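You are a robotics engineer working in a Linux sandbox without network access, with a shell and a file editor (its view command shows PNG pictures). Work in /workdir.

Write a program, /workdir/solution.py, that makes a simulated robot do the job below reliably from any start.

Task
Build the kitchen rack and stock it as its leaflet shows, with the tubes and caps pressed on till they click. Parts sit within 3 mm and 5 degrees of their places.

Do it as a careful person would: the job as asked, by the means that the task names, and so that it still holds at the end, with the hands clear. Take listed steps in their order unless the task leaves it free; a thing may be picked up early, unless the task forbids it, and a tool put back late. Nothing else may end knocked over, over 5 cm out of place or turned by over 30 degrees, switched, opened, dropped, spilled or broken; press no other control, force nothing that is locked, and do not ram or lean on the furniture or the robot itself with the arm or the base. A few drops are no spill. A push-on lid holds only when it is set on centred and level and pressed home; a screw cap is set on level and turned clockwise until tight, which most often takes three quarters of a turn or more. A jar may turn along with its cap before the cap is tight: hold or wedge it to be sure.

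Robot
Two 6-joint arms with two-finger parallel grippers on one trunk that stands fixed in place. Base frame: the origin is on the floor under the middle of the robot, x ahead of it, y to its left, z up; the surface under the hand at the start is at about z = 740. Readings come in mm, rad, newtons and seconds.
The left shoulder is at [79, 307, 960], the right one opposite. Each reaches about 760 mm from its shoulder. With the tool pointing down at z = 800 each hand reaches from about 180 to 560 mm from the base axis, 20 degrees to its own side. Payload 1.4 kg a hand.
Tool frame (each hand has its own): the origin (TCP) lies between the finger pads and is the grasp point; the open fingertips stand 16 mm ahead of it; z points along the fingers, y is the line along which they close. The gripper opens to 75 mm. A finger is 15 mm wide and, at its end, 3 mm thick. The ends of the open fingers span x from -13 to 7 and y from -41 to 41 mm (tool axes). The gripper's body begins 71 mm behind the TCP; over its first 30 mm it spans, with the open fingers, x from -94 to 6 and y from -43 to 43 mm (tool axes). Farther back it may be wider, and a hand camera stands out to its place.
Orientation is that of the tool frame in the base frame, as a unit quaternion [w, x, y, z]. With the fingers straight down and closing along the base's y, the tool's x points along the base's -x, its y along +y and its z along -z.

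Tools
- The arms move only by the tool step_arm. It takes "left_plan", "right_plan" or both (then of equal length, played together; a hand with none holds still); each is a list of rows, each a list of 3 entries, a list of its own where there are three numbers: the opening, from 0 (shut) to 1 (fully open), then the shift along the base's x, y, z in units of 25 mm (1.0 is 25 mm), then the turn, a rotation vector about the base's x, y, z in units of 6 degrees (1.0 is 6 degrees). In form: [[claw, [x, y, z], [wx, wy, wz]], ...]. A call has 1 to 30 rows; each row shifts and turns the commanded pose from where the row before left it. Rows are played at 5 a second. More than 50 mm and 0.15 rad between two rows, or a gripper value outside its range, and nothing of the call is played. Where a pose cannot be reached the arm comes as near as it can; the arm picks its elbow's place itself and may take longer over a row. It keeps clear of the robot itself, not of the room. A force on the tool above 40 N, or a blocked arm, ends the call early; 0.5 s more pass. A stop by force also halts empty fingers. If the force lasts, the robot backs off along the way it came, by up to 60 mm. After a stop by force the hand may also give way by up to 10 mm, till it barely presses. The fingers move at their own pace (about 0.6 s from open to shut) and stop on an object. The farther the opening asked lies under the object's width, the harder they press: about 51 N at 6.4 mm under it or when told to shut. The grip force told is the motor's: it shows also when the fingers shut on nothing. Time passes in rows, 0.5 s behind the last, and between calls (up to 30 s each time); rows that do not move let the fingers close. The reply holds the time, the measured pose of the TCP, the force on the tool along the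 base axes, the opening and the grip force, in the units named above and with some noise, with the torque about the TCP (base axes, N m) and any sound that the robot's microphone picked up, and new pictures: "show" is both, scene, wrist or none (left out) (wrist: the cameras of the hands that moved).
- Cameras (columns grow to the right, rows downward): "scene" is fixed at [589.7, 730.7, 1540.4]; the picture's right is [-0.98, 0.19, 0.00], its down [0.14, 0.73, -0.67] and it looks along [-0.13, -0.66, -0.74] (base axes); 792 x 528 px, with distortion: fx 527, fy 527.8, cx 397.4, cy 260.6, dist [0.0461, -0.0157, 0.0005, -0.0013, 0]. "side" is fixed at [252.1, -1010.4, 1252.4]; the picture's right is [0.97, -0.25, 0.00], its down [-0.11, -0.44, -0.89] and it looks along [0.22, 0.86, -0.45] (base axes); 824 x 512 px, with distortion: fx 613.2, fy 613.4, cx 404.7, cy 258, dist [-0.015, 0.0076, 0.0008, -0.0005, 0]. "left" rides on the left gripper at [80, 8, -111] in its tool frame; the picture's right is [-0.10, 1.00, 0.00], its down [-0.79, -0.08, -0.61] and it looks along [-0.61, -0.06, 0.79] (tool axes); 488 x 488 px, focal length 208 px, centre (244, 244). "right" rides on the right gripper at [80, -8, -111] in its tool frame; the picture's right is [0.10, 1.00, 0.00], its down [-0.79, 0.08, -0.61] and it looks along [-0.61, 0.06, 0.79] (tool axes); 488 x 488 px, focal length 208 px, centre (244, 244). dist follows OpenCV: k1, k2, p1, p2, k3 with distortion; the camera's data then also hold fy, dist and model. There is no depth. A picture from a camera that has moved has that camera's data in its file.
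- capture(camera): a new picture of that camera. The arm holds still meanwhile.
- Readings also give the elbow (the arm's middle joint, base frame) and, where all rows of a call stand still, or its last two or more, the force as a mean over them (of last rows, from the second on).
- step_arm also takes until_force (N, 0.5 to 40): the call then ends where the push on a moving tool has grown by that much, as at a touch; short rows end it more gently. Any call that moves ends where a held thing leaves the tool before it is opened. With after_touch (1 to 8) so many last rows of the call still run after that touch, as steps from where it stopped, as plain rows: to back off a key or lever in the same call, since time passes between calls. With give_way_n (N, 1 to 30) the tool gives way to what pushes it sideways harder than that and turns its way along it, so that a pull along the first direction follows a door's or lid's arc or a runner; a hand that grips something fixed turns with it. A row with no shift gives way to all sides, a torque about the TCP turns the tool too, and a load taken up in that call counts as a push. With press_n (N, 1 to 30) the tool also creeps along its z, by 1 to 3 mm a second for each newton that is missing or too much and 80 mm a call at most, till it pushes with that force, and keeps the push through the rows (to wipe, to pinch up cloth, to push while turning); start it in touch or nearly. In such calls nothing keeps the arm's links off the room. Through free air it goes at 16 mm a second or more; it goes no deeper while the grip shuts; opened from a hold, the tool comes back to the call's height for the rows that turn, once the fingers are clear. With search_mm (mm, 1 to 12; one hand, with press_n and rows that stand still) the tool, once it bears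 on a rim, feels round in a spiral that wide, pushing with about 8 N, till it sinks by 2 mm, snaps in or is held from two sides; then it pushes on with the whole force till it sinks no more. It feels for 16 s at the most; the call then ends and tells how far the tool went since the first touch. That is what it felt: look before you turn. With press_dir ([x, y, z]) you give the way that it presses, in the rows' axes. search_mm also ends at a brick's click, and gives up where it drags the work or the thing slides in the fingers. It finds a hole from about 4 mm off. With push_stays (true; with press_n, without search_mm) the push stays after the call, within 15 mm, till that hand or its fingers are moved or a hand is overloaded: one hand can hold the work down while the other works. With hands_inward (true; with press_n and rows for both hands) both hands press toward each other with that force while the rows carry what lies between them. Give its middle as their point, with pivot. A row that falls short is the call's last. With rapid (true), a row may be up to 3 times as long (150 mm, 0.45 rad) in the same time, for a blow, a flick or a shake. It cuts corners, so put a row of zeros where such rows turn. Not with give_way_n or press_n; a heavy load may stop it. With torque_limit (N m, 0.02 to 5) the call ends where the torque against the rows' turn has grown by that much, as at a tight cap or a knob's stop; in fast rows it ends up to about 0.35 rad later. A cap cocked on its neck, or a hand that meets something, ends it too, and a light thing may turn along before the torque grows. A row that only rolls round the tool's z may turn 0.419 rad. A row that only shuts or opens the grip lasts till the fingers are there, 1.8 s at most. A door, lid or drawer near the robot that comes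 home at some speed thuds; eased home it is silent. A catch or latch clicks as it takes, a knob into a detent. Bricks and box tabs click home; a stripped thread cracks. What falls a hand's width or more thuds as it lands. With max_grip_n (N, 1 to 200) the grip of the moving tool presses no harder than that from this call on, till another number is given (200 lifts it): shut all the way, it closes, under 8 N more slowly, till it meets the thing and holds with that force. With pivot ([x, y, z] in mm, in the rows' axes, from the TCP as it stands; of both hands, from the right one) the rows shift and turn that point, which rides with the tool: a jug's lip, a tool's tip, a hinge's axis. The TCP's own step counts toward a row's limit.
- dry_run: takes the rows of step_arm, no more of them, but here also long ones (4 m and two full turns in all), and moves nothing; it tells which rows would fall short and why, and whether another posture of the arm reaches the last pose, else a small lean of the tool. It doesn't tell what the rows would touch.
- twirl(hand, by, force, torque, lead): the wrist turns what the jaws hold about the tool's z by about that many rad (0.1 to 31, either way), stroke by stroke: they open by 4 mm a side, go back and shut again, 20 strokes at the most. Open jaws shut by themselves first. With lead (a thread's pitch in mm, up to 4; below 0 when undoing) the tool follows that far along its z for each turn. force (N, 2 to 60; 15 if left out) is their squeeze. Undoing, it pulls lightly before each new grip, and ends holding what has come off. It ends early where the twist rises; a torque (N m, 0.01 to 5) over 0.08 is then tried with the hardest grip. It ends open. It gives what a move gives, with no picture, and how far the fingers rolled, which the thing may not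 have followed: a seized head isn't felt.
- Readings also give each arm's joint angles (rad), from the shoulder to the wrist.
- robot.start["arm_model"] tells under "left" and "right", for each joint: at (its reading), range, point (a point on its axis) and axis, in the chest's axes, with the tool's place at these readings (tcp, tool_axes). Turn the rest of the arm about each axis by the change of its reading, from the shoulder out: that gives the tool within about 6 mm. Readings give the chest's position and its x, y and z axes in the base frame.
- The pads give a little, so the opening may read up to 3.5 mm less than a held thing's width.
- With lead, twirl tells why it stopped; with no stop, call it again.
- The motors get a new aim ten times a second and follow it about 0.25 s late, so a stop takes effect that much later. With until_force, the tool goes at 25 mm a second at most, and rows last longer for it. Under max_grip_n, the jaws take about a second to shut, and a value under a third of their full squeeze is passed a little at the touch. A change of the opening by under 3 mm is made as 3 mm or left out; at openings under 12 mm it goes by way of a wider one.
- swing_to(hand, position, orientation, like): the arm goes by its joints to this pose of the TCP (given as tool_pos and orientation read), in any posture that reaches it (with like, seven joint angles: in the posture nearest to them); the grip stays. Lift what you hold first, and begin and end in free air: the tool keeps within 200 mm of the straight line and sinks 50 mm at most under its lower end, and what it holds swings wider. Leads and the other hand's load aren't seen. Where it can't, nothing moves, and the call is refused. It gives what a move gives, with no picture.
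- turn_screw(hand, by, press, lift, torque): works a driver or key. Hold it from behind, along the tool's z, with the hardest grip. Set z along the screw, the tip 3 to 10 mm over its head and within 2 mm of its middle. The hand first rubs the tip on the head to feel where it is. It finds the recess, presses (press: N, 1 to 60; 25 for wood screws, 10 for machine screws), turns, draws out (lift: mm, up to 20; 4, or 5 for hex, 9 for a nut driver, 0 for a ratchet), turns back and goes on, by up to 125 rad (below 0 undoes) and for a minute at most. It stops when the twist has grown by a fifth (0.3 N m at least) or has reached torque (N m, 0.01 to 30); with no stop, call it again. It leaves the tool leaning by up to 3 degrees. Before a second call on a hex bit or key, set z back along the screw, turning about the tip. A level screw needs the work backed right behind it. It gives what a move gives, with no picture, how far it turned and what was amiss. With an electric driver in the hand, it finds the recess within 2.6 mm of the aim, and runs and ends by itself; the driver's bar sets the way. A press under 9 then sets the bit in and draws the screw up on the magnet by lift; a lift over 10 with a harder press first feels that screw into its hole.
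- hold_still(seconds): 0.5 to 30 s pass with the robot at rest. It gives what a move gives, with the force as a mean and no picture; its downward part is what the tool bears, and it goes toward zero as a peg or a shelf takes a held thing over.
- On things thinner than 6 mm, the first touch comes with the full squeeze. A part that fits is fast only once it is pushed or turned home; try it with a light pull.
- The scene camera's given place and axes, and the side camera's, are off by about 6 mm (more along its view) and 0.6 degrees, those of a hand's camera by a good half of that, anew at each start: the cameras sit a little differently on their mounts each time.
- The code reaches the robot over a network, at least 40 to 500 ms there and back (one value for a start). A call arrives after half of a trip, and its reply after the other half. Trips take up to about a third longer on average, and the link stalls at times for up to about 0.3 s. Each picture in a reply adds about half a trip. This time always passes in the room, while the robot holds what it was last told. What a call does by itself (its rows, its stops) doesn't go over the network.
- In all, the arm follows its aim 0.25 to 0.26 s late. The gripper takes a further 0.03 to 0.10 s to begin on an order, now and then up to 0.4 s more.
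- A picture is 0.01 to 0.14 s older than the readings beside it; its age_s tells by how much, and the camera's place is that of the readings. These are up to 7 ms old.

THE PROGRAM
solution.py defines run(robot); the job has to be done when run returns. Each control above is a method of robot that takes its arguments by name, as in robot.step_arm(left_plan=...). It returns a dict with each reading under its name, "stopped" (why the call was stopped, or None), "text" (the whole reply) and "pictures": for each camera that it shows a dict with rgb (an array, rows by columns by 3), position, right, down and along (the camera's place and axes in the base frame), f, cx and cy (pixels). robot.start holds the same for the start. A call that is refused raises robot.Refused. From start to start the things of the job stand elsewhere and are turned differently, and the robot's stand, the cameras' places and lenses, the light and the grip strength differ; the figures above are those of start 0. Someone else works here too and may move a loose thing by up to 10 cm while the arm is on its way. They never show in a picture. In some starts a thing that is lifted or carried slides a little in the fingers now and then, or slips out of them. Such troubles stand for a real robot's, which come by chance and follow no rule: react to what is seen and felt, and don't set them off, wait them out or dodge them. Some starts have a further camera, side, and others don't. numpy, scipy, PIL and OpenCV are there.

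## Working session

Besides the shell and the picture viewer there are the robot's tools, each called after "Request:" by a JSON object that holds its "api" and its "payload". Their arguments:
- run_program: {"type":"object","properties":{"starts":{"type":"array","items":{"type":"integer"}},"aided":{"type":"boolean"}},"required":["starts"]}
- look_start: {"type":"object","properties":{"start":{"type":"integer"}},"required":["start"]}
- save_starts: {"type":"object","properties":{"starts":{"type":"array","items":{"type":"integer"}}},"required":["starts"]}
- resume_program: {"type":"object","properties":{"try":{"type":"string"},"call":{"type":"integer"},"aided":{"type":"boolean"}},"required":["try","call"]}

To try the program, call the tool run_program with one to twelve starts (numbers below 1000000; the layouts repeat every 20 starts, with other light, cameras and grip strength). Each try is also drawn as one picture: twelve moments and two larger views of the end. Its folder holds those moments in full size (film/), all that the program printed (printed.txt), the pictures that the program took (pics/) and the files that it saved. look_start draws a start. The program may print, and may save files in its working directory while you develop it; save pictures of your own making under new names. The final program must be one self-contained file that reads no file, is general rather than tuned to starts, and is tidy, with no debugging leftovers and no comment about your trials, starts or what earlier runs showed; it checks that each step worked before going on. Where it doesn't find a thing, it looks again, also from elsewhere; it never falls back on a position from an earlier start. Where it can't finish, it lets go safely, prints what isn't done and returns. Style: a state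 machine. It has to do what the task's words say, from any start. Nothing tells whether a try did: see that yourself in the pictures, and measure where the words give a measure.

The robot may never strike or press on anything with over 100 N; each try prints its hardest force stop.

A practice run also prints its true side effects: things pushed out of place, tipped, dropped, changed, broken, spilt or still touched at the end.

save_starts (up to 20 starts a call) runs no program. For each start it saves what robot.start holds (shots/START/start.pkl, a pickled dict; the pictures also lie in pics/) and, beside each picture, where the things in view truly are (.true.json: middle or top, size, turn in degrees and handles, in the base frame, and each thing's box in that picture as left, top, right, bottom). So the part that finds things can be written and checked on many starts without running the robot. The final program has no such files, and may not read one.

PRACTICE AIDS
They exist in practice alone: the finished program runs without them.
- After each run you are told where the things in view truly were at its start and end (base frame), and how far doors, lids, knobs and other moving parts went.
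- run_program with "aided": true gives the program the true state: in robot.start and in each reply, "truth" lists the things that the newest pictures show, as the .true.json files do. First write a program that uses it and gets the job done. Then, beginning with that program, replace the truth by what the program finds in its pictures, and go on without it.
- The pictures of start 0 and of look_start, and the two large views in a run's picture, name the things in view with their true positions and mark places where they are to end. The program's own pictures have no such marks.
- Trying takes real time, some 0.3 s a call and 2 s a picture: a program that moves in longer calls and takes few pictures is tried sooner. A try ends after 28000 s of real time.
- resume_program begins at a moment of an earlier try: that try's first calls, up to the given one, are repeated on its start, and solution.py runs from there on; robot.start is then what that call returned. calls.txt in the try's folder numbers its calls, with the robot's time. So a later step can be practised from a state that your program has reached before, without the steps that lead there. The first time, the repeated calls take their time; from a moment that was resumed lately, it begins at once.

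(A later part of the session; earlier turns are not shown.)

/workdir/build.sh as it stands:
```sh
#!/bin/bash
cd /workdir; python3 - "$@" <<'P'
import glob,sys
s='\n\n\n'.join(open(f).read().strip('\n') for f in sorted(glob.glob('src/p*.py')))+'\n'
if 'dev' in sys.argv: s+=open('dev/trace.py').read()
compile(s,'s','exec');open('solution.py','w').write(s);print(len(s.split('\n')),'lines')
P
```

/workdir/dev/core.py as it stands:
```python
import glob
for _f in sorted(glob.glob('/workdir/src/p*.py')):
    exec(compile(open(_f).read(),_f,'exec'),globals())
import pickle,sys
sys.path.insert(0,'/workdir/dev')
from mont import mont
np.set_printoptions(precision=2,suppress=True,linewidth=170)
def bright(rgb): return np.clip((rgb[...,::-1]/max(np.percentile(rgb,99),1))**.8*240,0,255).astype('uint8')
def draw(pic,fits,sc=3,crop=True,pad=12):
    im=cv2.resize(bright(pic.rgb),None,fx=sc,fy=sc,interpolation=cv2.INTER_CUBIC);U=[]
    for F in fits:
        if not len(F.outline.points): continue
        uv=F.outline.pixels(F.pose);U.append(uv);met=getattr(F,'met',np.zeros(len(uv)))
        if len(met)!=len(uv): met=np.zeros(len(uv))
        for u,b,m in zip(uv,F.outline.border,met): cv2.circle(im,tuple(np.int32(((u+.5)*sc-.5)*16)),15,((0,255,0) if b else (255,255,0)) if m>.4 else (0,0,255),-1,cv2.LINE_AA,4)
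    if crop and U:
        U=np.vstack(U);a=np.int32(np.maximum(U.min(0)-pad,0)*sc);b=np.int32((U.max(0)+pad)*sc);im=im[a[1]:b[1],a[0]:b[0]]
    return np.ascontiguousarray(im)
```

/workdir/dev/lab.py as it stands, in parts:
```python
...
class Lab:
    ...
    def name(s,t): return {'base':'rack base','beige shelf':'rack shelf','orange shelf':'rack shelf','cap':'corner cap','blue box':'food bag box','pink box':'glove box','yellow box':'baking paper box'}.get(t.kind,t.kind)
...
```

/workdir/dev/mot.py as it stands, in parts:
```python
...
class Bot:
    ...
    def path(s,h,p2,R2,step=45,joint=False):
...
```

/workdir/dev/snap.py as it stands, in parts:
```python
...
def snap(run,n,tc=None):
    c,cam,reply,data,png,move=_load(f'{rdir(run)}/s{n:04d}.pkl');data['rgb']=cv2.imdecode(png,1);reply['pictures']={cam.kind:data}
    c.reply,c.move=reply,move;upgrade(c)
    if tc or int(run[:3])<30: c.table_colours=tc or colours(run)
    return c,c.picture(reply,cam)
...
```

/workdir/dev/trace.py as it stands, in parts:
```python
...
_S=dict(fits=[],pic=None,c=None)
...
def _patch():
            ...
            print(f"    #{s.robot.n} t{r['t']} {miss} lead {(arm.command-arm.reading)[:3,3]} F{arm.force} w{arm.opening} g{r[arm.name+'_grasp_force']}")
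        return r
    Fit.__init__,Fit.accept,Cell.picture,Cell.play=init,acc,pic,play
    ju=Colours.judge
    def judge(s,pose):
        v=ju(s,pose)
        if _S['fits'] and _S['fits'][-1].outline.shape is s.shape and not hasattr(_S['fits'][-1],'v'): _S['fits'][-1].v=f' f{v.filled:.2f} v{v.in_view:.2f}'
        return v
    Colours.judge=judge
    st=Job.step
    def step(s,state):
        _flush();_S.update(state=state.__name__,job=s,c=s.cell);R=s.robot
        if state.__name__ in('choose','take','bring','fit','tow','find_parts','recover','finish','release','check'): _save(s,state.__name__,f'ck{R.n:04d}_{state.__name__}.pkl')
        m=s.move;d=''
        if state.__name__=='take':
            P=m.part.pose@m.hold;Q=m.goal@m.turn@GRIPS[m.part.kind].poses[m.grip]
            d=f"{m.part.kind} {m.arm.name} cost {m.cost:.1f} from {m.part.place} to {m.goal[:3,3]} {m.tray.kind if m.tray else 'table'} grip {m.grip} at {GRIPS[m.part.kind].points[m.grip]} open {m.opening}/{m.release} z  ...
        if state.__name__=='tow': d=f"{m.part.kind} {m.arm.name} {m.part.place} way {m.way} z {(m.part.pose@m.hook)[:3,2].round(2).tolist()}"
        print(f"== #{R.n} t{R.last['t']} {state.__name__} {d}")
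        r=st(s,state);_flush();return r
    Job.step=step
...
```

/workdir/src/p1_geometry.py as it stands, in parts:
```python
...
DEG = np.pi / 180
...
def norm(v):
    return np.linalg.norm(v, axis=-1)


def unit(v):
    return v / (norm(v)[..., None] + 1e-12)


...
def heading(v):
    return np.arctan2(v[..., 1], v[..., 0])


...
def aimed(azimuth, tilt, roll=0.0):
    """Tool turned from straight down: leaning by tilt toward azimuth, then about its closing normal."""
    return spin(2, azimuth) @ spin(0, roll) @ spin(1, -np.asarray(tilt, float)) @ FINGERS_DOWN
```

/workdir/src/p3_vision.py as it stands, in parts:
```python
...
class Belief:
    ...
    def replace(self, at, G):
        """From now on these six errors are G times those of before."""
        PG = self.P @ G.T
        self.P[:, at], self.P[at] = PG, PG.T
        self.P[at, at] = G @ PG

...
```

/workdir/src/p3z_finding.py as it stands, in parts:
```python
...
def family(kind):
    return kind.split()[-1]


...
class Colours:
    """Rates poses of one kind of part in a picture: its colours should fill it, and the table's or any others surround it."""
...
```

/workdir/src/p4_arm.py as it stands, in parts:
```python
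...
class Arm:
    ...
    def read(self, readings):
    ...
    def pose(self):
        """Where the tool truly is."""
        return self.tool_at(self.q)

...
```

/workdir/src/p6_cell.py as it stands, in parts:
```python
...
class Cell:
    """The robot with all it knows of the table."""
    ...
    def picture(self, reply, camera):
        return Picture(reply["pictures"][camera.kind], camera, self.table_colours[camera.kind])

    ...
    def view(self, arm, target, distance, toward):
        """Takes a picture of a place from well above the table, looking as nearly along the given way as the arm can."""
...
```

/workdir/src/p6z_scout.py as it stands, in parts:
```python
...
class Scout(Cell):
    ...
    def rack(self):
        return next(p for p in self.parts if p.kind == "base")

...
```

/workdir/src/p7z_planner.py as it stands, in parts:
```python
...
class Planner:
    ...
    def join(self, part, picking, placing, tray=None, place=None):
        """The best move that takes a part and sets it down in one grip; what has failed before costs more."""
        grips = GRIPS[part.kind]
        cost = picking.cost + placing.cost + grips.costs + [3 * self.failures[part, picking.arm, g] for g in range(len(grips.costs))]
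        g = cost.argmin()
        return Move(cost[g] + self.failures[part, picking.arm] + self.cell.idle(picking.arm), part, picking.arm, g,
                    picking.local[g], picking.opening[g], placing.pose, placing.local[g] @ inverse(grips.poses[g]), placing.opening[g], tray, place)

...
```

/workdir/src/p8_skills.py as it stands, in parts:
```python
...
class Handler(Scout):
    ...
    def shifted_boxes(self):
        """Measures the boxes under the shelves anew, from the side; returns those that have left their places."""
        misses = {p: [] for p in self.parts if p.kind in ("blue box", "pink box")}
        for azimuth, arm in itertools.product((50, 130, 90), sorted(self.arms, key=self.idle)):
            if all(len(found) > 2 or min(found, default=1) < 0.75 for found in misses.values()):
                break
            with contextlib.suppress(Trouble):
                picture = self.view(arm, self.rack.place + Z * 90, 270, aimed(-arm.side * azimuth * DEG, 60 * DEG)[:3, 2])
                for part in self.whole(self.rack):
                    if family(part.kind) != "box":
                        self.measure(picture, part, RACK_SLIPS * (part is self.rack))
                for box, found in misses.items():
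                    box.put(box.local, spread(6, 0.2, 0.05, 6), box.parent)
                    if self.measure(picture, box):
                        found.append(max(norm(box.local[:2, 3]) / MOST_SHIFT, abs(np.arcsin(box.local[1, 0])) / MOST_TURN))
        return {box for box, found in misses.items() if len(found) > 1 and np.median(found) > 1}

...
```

```bash
cd /workdir/dev; grep -n "TRAY_\|BOX\b\|\"blue box\"\|STEPS" ../src/p2_shapes.py | head -30; cat > /tmp/t1.py <<'E'
import sys; sys.path.insert(0,'/workdir/dev')
from snap import *
for f in sorted(glob.glob('/workdir/runs/039_start*/ck*_finish.pkl')):
  job,state,n=snap.__globals__['_load'](f)
  c=job.cell;out=[]
  print(f[14:26],c.rack.place,round(heading(c.rack.pose[:3,0])/DEG))
  def fake_travel(arm,pose,claw=None):
      global cam
      cam=(pose@arm.camera.local)[:3,3]
  c.travel=fake_travel
  c.look=lambda arm:1
  c.other=lambda arm:None
  c.park=lambda arm:None
  for d in (300,340,380):
    o=[]
    for az in (20,50,90,130):
      for arm in c.arms:
        try:
          t=c.rack.place + Z * 90
          c.view(arm, t, d, aimed(-arm.side * az * DEG, 60 * DEG)[:3, 2]);v=t-cam
          o.append(f'{arm.name[0]}{az}:{heading(v)/DEG:.0f}/{np.degrees(np.arccos(-v[2]/norm(v))):.0f}')
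        except Trouble as t: o.append(f'{arm.name[0]}{az}:-')
    print('  ',d,' '.join(o))
E
OMP_NUM_THREADS=1 python3 /tmp/t1.py
```

```text
3:TRAY_HALF, TRAY_CORNER, TRAY_WALL, TRAY_FLOOR, TRAY_RIM = (115.0, 75.0), 14.0, 2.5, 4.0, 18.0
61:    centres = np.sign(normals) * (TRAY_HALF[0] - TRAY_CORNER, TRAY_HALF[1] - TRAY_CORNER, 0)
62:    return centres + normals * (TRAY_CORNER - inset), normals
67:    a, b = TRAY_HALF[0] - inset, TRAY_HALF[1] - inset
68:    u, v = TRAY_HALF[0] - TRAY_CORNER, TRAY_HALF[1] - TRAY_CORNER
144:    outer, inner, under = (rounded_outline(i)[0] for i in (-0.25, TRAY_WALL, 1.5))
145:    hulls = [Hull(np.vstack([under, outer + Z * 2.5, outer + Z * TRAY_FLOOR]))]
149:            hulls.append(Hull(np.vstack([wall + Z * 2.5, wall + Z * TRAY_RIM])))
150:    outlines = tray_loop(0, TRAY_RIM) + tray_loop(TRAY_WALL, TRAY_RIM) + tray_loop(1, 1)
153:        peg = [(TRAY_RIM, PEG_RADIUS), (PEG_TOP - 3.5, PEG_RADIUS), (PEG_TOP, 5.5)]
154:        hulls += [column(at, [(TRAY_FLOOR, COLLAR_RADIUS), (TRAY_RIM, COLLAR_RADIUS)]), column(at, peg)]
155:        creases += [ring(at + Z * TRAY_RIM, COLLAR_RADIUS, 16), ring(at + Z * PEG_TOP, 5.5, 10)]
156:        corner = np.sign(at) * (TRAY_HALF[0] - TRAY_CORNER, TRAY_HALF[1] - TRAY_CORNER, 0)
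157:        flanks += [(at, TRAY_FLOOR, COLLAR_RADIUS, TRAY_RIM, COLLAR_RADIUS, 3), (at, *peg[0], *peg[1], 4),
158:                   (at, *peg[1], *peg[2], 1), (corner, 3, TRAY_CORNER, TRAY_RIM - 1, TRAY_CORNER, 3)]
164:    (a, b), (px, py, _), w = TRAY_HALF, PEGS[0], TRAY_WALL / 2
165:    blocks = [(0, 0, a, b, TRAY_CORNER, 0, TRAY_FLOOR), (a - w, 0, w, b - 6, 0, 0, TRAY_RIM), (0, b - w, a - 6, w, 0, 0, TRAY_RIM),
166:              (px, py, *[COLLAR_RADIUS] * 3, 0, TRAY_RIM), (px, py, *[PEG_RADIUS] * 3, -feet, PEG_TOP)]
246:          "cap": cap_shape(), "blue box": box_shape(50, BLUE), "pink box": box_shape(36, PINK), "yellow box": box_shape(40, YELLOW)}
039_start100 [340.08 130.29 742.51] 90
   300 l20:0/50 r20:0/30 l50:-30/30 r50:0/30 l90:-60/30 r90:0/30 l130:-90/20 r130:0/30
   340 l20:-30/40 r20:60/50 l50:-60/50 r50:60/60 l90:-90/50 r90:90/60 l130:-90/50 r130:120/50
   380 l20:-30/50 r20:60/50 l50:-60/60 r50:60/60 l90:-60/40 r90:90/60 l130:-60/40 r130:120/50
039_start101 [369.54  93.75 742.78] -1
   300 l20:-30/40 r20:60/50 l50:-60/60 r50:60/60 l90:-90/60 r90:90/60 l130:-90/40 r130:120/50
   340 l20:-30/50 r20:30/50 l50:-30/50 r50:60/60 l90:-90/60 r90:90/60 l130:-90/40 r130:120/50
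   380 l20:-30/50 r20:30/50 l50:-30/50 r50:60/60 l90:-60/40 r90:90/60 l130:-90/40 r130:90/60
039_start102 [371.32  46.16 742.57] 0
   300 l20:-30/30 r20:60/50 l50:-60/60 r50:60/60 l90:-90/60 r90:90/60 l130:-120/50 r130:120/50
   340 l20:-30/50 r20:30/50 l50:-60/50 r50:60/60 l90:-90/60 r90:90/60 l130:-90/40 r130:90/50
   380 l20:-30/50 r20:30/60 l50:-30/50 r50:60/60 l90:-60/50 r90:90/60 l130:-90/40 r130:90/50
039_start103 [ 346.52 -138.62  742.83] 90
   300 l20:0/30 r20:30/30 l50:0/30 r50:60/50 l90:0/30 r90:90/50 l130:0/30 r130:90/50
   340 l20:-30/50 r20:30/40 l50:-60/60 r50:60/50 l90:-90/60 r90:90/60 l130:-120/50 r130:90/40
   380 l20:-60/50 r20:30/50 l50:-60/60 r50:60/50 l90:-90/60 r90:60/50 l130:-120/50 r130:60/40
039_start104 [370.66 -68.74 742.98] 1
   300 l20:-60/50 r20:30/30 l50:-60/60 r50:60/60 l90:-90/60 r90:90/60 l130:-120/50 r130:90/50
   340 l20:-30/50 r20:30/50 l50:-60/60 r50:30/50 l90:-90/60 r90:90/60 l130:-90/60 r130:90/40
   380 l20:-30/60 r20:30/50 l50:-60/60 r50:30/50 l90:-90/60 r90:90/60 l130:-90/50 r130:90/30
039_start105 [345.21 -96.26 742.81] 89
   300 l20:0/30 r20:30/50 l50:0/30 r50:60/50 l90:0/30 r90:90/50 l130:0/30 r130:90/50
   340 l20:-30/40 r20:30/50 l50:-60/50 r50:60/60 l90:-90/60 r90:90/60 l130:-120/50 r130:90/40
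   380 l20:-30/40 r20:30/50 l50:-60/50 r50:60/60 l90:-90/60 r90:60/50 l130:-90/50 r130:60/50
039_start107 [372.    92.05 742.67] 0
   300 l20:-30/40 r20:60/50 l50:-60/50 r50:60/60 l90:-90/60 r90:90/60 l130:-90/50 r130:120/50
   340 l20:-30/50 r20:30/60 l50:-60/50 r50:60/60 l90:-90/60 r90:90/60 l130:-90/40 r130:120/50
   380 l20:-30/50 r20:30/50 l50:-60/50 r50:60/60 l90:-90/60 r90:90/60 l130:-90/30 r130:90/50
039_start108 [372.21  22.2  743.02] 0
   300 l20:-60/60 r20:30/30 l50:-60/60 r50:60/50 l90:-90/60 r90:90/60 l130:-120/50 r130:90/50
   340 l20:-30/60 r20:30/50 l50:-60/60 r50:60/60 l90:-90/60 r90:90/60 l130:-90/50 r130:90/50
   380 l20:-30/60 r20:30/50 l50:-60/60 r50:60/50 l90:-90/60 r90:90/60 l130:-90/50 r130:90/50
039_start109 [400.89 100.04 742.46] 89
   300 l20:-30/50 r20:0/30 l50:-30/50 r50:0/30 l90:-90/50 r90:0/30 l130:-90/50 r130:0/30
   340 l20:-30/50 r20:30/50 l50:-60/60 r50:60/60 l90:-90/60 r90:90/60 l130:-90/50 r130:120/50
   380 l20:-30/50 r20:30/60 l50:-60/60 r50:60/60 l90:-60/50 r90:90/60 l130:-90/40 r130:90/60
039_start110 [400.55 -73.07 742.88] 99
   300 l20:0/40 r20:30/60 l50:-60/30 r50:30/50 l90:-90/50 r90:90/50 l130:-90/50 r130:90/50
   340 l20:-30/50 r20:30/50 l50:-60/60 r50:60/60 l90:-90/60 r90:90/60 l130:-90/50 r130:90/40
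   380 l20:-30/60 r20:30/50 l50:-60/60 r50:60/60 l90:-90/60 r90:90/60 l130:-90/50 r130:60/50
039_start111 [ 337.99 -141.52  742.98] 90
   300 l20:0/30 r20:30/40 l50:0/30 r50:60/50 l90:-120/50 r90:90/50 l130:-120/50 r130:90/50
   340 l20:-60/50 r20:30/50 l50:-60/60 r50:60/50 l90:-90/60 r90:90/60 l130:-120/60 r130:90/50
   380 l20:-60/50 r20:30/50 l50:-60/60 r50:30/50 l90:-90/60 r90:60/50 l130:-120/50 r130:60/40
039_start114 [349.86 -69.85 742.72] 77
   300 l20:-30/60 r20:30/30 l50:-30/60 r50:60/50 l90:-90/50 r90:90/50 l130:-90/50 r130:90/50
   340 l20:-30/60 r20:30/50 l50:-60/60 r50:60/50 l90:-90/60 r90:90/60 l130:-120/50 r130:90/40
   380 l20:-30/50 r20:30/50 l50:-60/60 r50:60/50 l90:-90/60 r90:90/60 l130:-90/50 r130:90/40
```

```bash
cd /workdir; sed -i 's/self.rack.place + Z \* 90, 270, aimed/self.rack.place + Z * 90, 340, aimed/; s/itertools.product((50, 130, 90), sorted/itertools.product((55, 90, 25, 125), sorted/' src/p8_skills.py; python3 - <<'E'
s=open('/workdir/dev/trace.py').read()
s=s.replace("    Colours.judge=judge\n","""    Colours.judge=judge
    me=Cell.measure
    def measure(s,picture,thing,*a,**k):
        r=me(s,picture,thing,*a,**k)
        if _S.get('state')=='check' and family(thing.kind)=='box': print('   BOX',thing.kind,r,thing.local[:2,3],round(np.degrees(np.arcsin(thing.local[1,0])),1),'sight',unit(thing.place-picture.camera.place).round(1).tolist())
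        return r
    Cell.measure=measure
""")
open('/workdir/dev/trace.py','w').write(s)
E
./build.sh dev
```

```text
2749 lines
```

Request:
{"api": "resume_program", "payload": {"try": "039_start114", "call": 716, "aided": true}}

```text
start 114: the program ran to its end; ended at 1903 s after 269 calls; force stops 0; side effects: none; picture: runs/046_start114/film.png
truly, at the start (base frame, mm): rack base middle [551.0, -40.0, 757.0], turned -90.0 degrees; rack shelf middle [656.0, 301.0, 762.0], turned -90.0 degrees; rack shelf middle [623.0, -365.0, 762.0], turned -96.0 degrees; food bag box middle [352.0, 428.0, 765.0], turned -6.0 degrees; glove box middle [398.0, -142.0, 758.0], turned 72.0 degrees; baking paper box middle [712.0, -98.0, 760.0], turned -87.0 degrees; long tube middle [289.0, 230.0, 751.0], turned 146.0 degrees; short tube middle [629.0, -195.0, 751.0], turned -179.0 degrees; corner cap middle [448.0, 120.0, 750.0], turned 93.0 degrees; long tube middle [383.0, 12.0, 751.0], turned -119.0 degrees; short tube middle [466.0, -362.0, 751.0], turned 103.0 degrees; corner cap middle [422.0, 277.0, 750.0], turned -103.0 degrees; long tube middle [416.0, 191.0, 751.0], turned 148.0 degrees; short tube middle [466.0, -282.0, 751.0], turned 136.0 degrees; corner cap middle [716.0, 86.0, 750.0], turned -67.0 degrees; long tube middle [530.0, 201.0, 751.0], turned 174.0 degrees
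truly, at the end (base frame, mm): rack base middle [360.0, -63.0, 757.0], turned -102.0 degrees; rack shelf middle [360.0, -63.0, 856.0], turned -102.0 degrees; rack shelf middle [360.0, -62.0, 934.0], turned -102.0 degrees; food bag box middle [361.0, -64.0, 772.0], turned -102.0 degrees; glove box middle [360.0, -62.0, 868.0], turned 78.0 degrees; baking paper box middle [360.0, -62.0, 948.0], turned -102.0 degrees; long tube middle [285.0, -145.0, 804.0], turned 45.0 degrees; short tube middle [325.0, 43.0, 894.0], turned -82.0 degrees; corner cap middle [394.0, -168.0, 953.0], turned 130.0 degrees; long tube middle [434.0, 20.0, 804.0], turned -51.0 degrees; short tube middle [285.0, -145.0, 894.0], turned -78.0 degrees; corner cap middle [325.0, 43.0, 953.0], turned -103.0 degrees; long tube middle [394.0, -168.0, 804.0], turned -102.0 degrees; short tube middle [435.0, 20.0, 894.0], turned -67.0 degrees; corner cap middle [285.0, -145.0, 953.0], turned -173.0 degrees; long tube middle [325.0, 43.0, 804.0], turned 78.0 degrees
The rack is built and stocked.
END t 1902.4 calls 985 cpu 46
```

```bash
cd /workdir; grep -n "BOX\|^== .* \(take\|check\|recover\|tow\|finish\)\|^[a-z]" runs/046_start114/log.txt | cut -c1-210 | head -70
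```

```text
2:== #716 t1352.3 check 
3:   BOX blue box True [-1.6  2.6] -1.2 sight [0.4, 0.7, -0.7]
4:   BOX pink box True [-1.4  7.7] 5.1 sight [0.5, 0.8, -0.5]
6:   BOX blue box True [-1.8  3. ] -1.5 sight [0.4, -0.7, -0.7]
7:   BOX pink box True [-3.  7.] 5.3 sight [0.5, -0.8, -0.5]
9:   BOX blue box True [-1.4  3.8] -1.4 sight [-0.0, 0.7, -0.8]
10:   BOX pink box True [-2.3  7.4] 4.9 sight [0.0, 0.8, -0.6]
13:== #725 t1381.4 take yellow box right cost 2.4 from [350.4 -70.5 930.3] to [ 368. -352.  740.] table grip 9 at [ 0.  0. 26.] open 75.0/75.0 z [0.05, 0.2, -0.98] -> z [0.21, -0.03, -0.98] x [-0.96, 0.16, -0.2
29:== #744 t1424.0 take orange shelf right cost 3.5 from [350.2 -70.5 926.2] to [ 344. -592.  752.] table grip 20 at [ 0.  73.8 13. ] open 20.0/20.0 z [0.06, 0.25, -0.97] -> z [0.18, -0.19, -0.97] x [-0.67, 0.6
46:== #765 t1467.5 take pink box left cost 6.0 from [357.7 -69.5 851.6] to [440. 200. 740.] table grip 12 at [ 0.  0. 22.] open 75.0/75.0 z [-0.13, -0.4, -0.91] -> z [0.41, -0.11, -0.91] x [-0.88, 0.23, -0.42] 
63:== #786 t1520.4 take beige shelf left cost 9.8 from [349.9 -70.1 847.5] to [608. 320. 752.] table grip 35 at [  0.  -73.8  13. ] open 20.0/20.0 z [-0.11, -0.49, -0.87] -> z [0.42, -0.27, -0.87] x [-0.73, 0.4
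80:== #806 t1563.1 take blue box left cost -3.2 from [346.  -70.4 746.8] to [350.1 -70.  746.7] base grip 12 at [ 0.  0. 36.] open 75.0/75.0 z [-0.09, -0.41, -0.91] -> z [-0.1, -0.41, -0.91] x [0.21, 0.88, -0.4
96:== #832 t1609.9 take beige shelf left cost 0.5 from [609.3 319.5 752. ] to [350.1 -70.1 845.7] base grip 36 at [-25.  -73.8  13. ] open 20.0/20.0 z [0.42, -0.27, -0.87] -> z [-0.11, -0.49, -0.87] x [0.2, 0.8
116:== #863 t1663.0 take pink box left cost -2.6 from [439.1 200.5 739.9] to [349.9 -70.5 851.3] beige shelf grip 12 at [ 0.  0. 22.] open 75.0/75.0 z [0.41, -0.11, -0.91] -> z [-0.1, -0.42, -0.9] x [0.21, 0.88
132:== #890 t1714.3 take orange shelf right cost -1.8 from [ 342.8 -594.4  752. ] to [350.  -70.3 925.2] beige shelf grip 65 at [  0.  -73.8  13. ] open 20.0/20.0 z [0.57, -0.59, -0.57] -> z [0.19, 0.79, -0.58]
177:== #940 t1800.5 take yellow box right cost -3.1 from [ 367.5 -352.   740. ] to [350.4 -69.9 930.8] orange shelf grip 12 at [ 0.  0. 26.] open 75.0/75.0 z [0.42, -0.07, -0.91] -> z [0.09, 0.42, -0.9] x [-0.2
196:== #976 t1867.8 check 
197:   BOX blue box True [-0.9 -2.3] 0.8 sight [0.4, 0.7, -0.6]
198:   BOX pink box True [-1.4 -0.1] 0.2 sight [0.4, 0.8, -0.4]
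200:   BOX blue box True [-1.5 -1.8] -0.1 sight [0.4, -0.7, -0.7]
201:   BOX pink box True [-0.7  0.6] -0.6 sight [0.4, -0.8, -0.5]
203:   BOX blue box True [-0.8 -1. ] 0.3 sight [0.0, 0.6, -0.8]
204:   BOX pink box True [-0.7  0.2] 0.0 sight [0.0, 0.8, -0.6]
206:== #984 t1896.8 finish 
```

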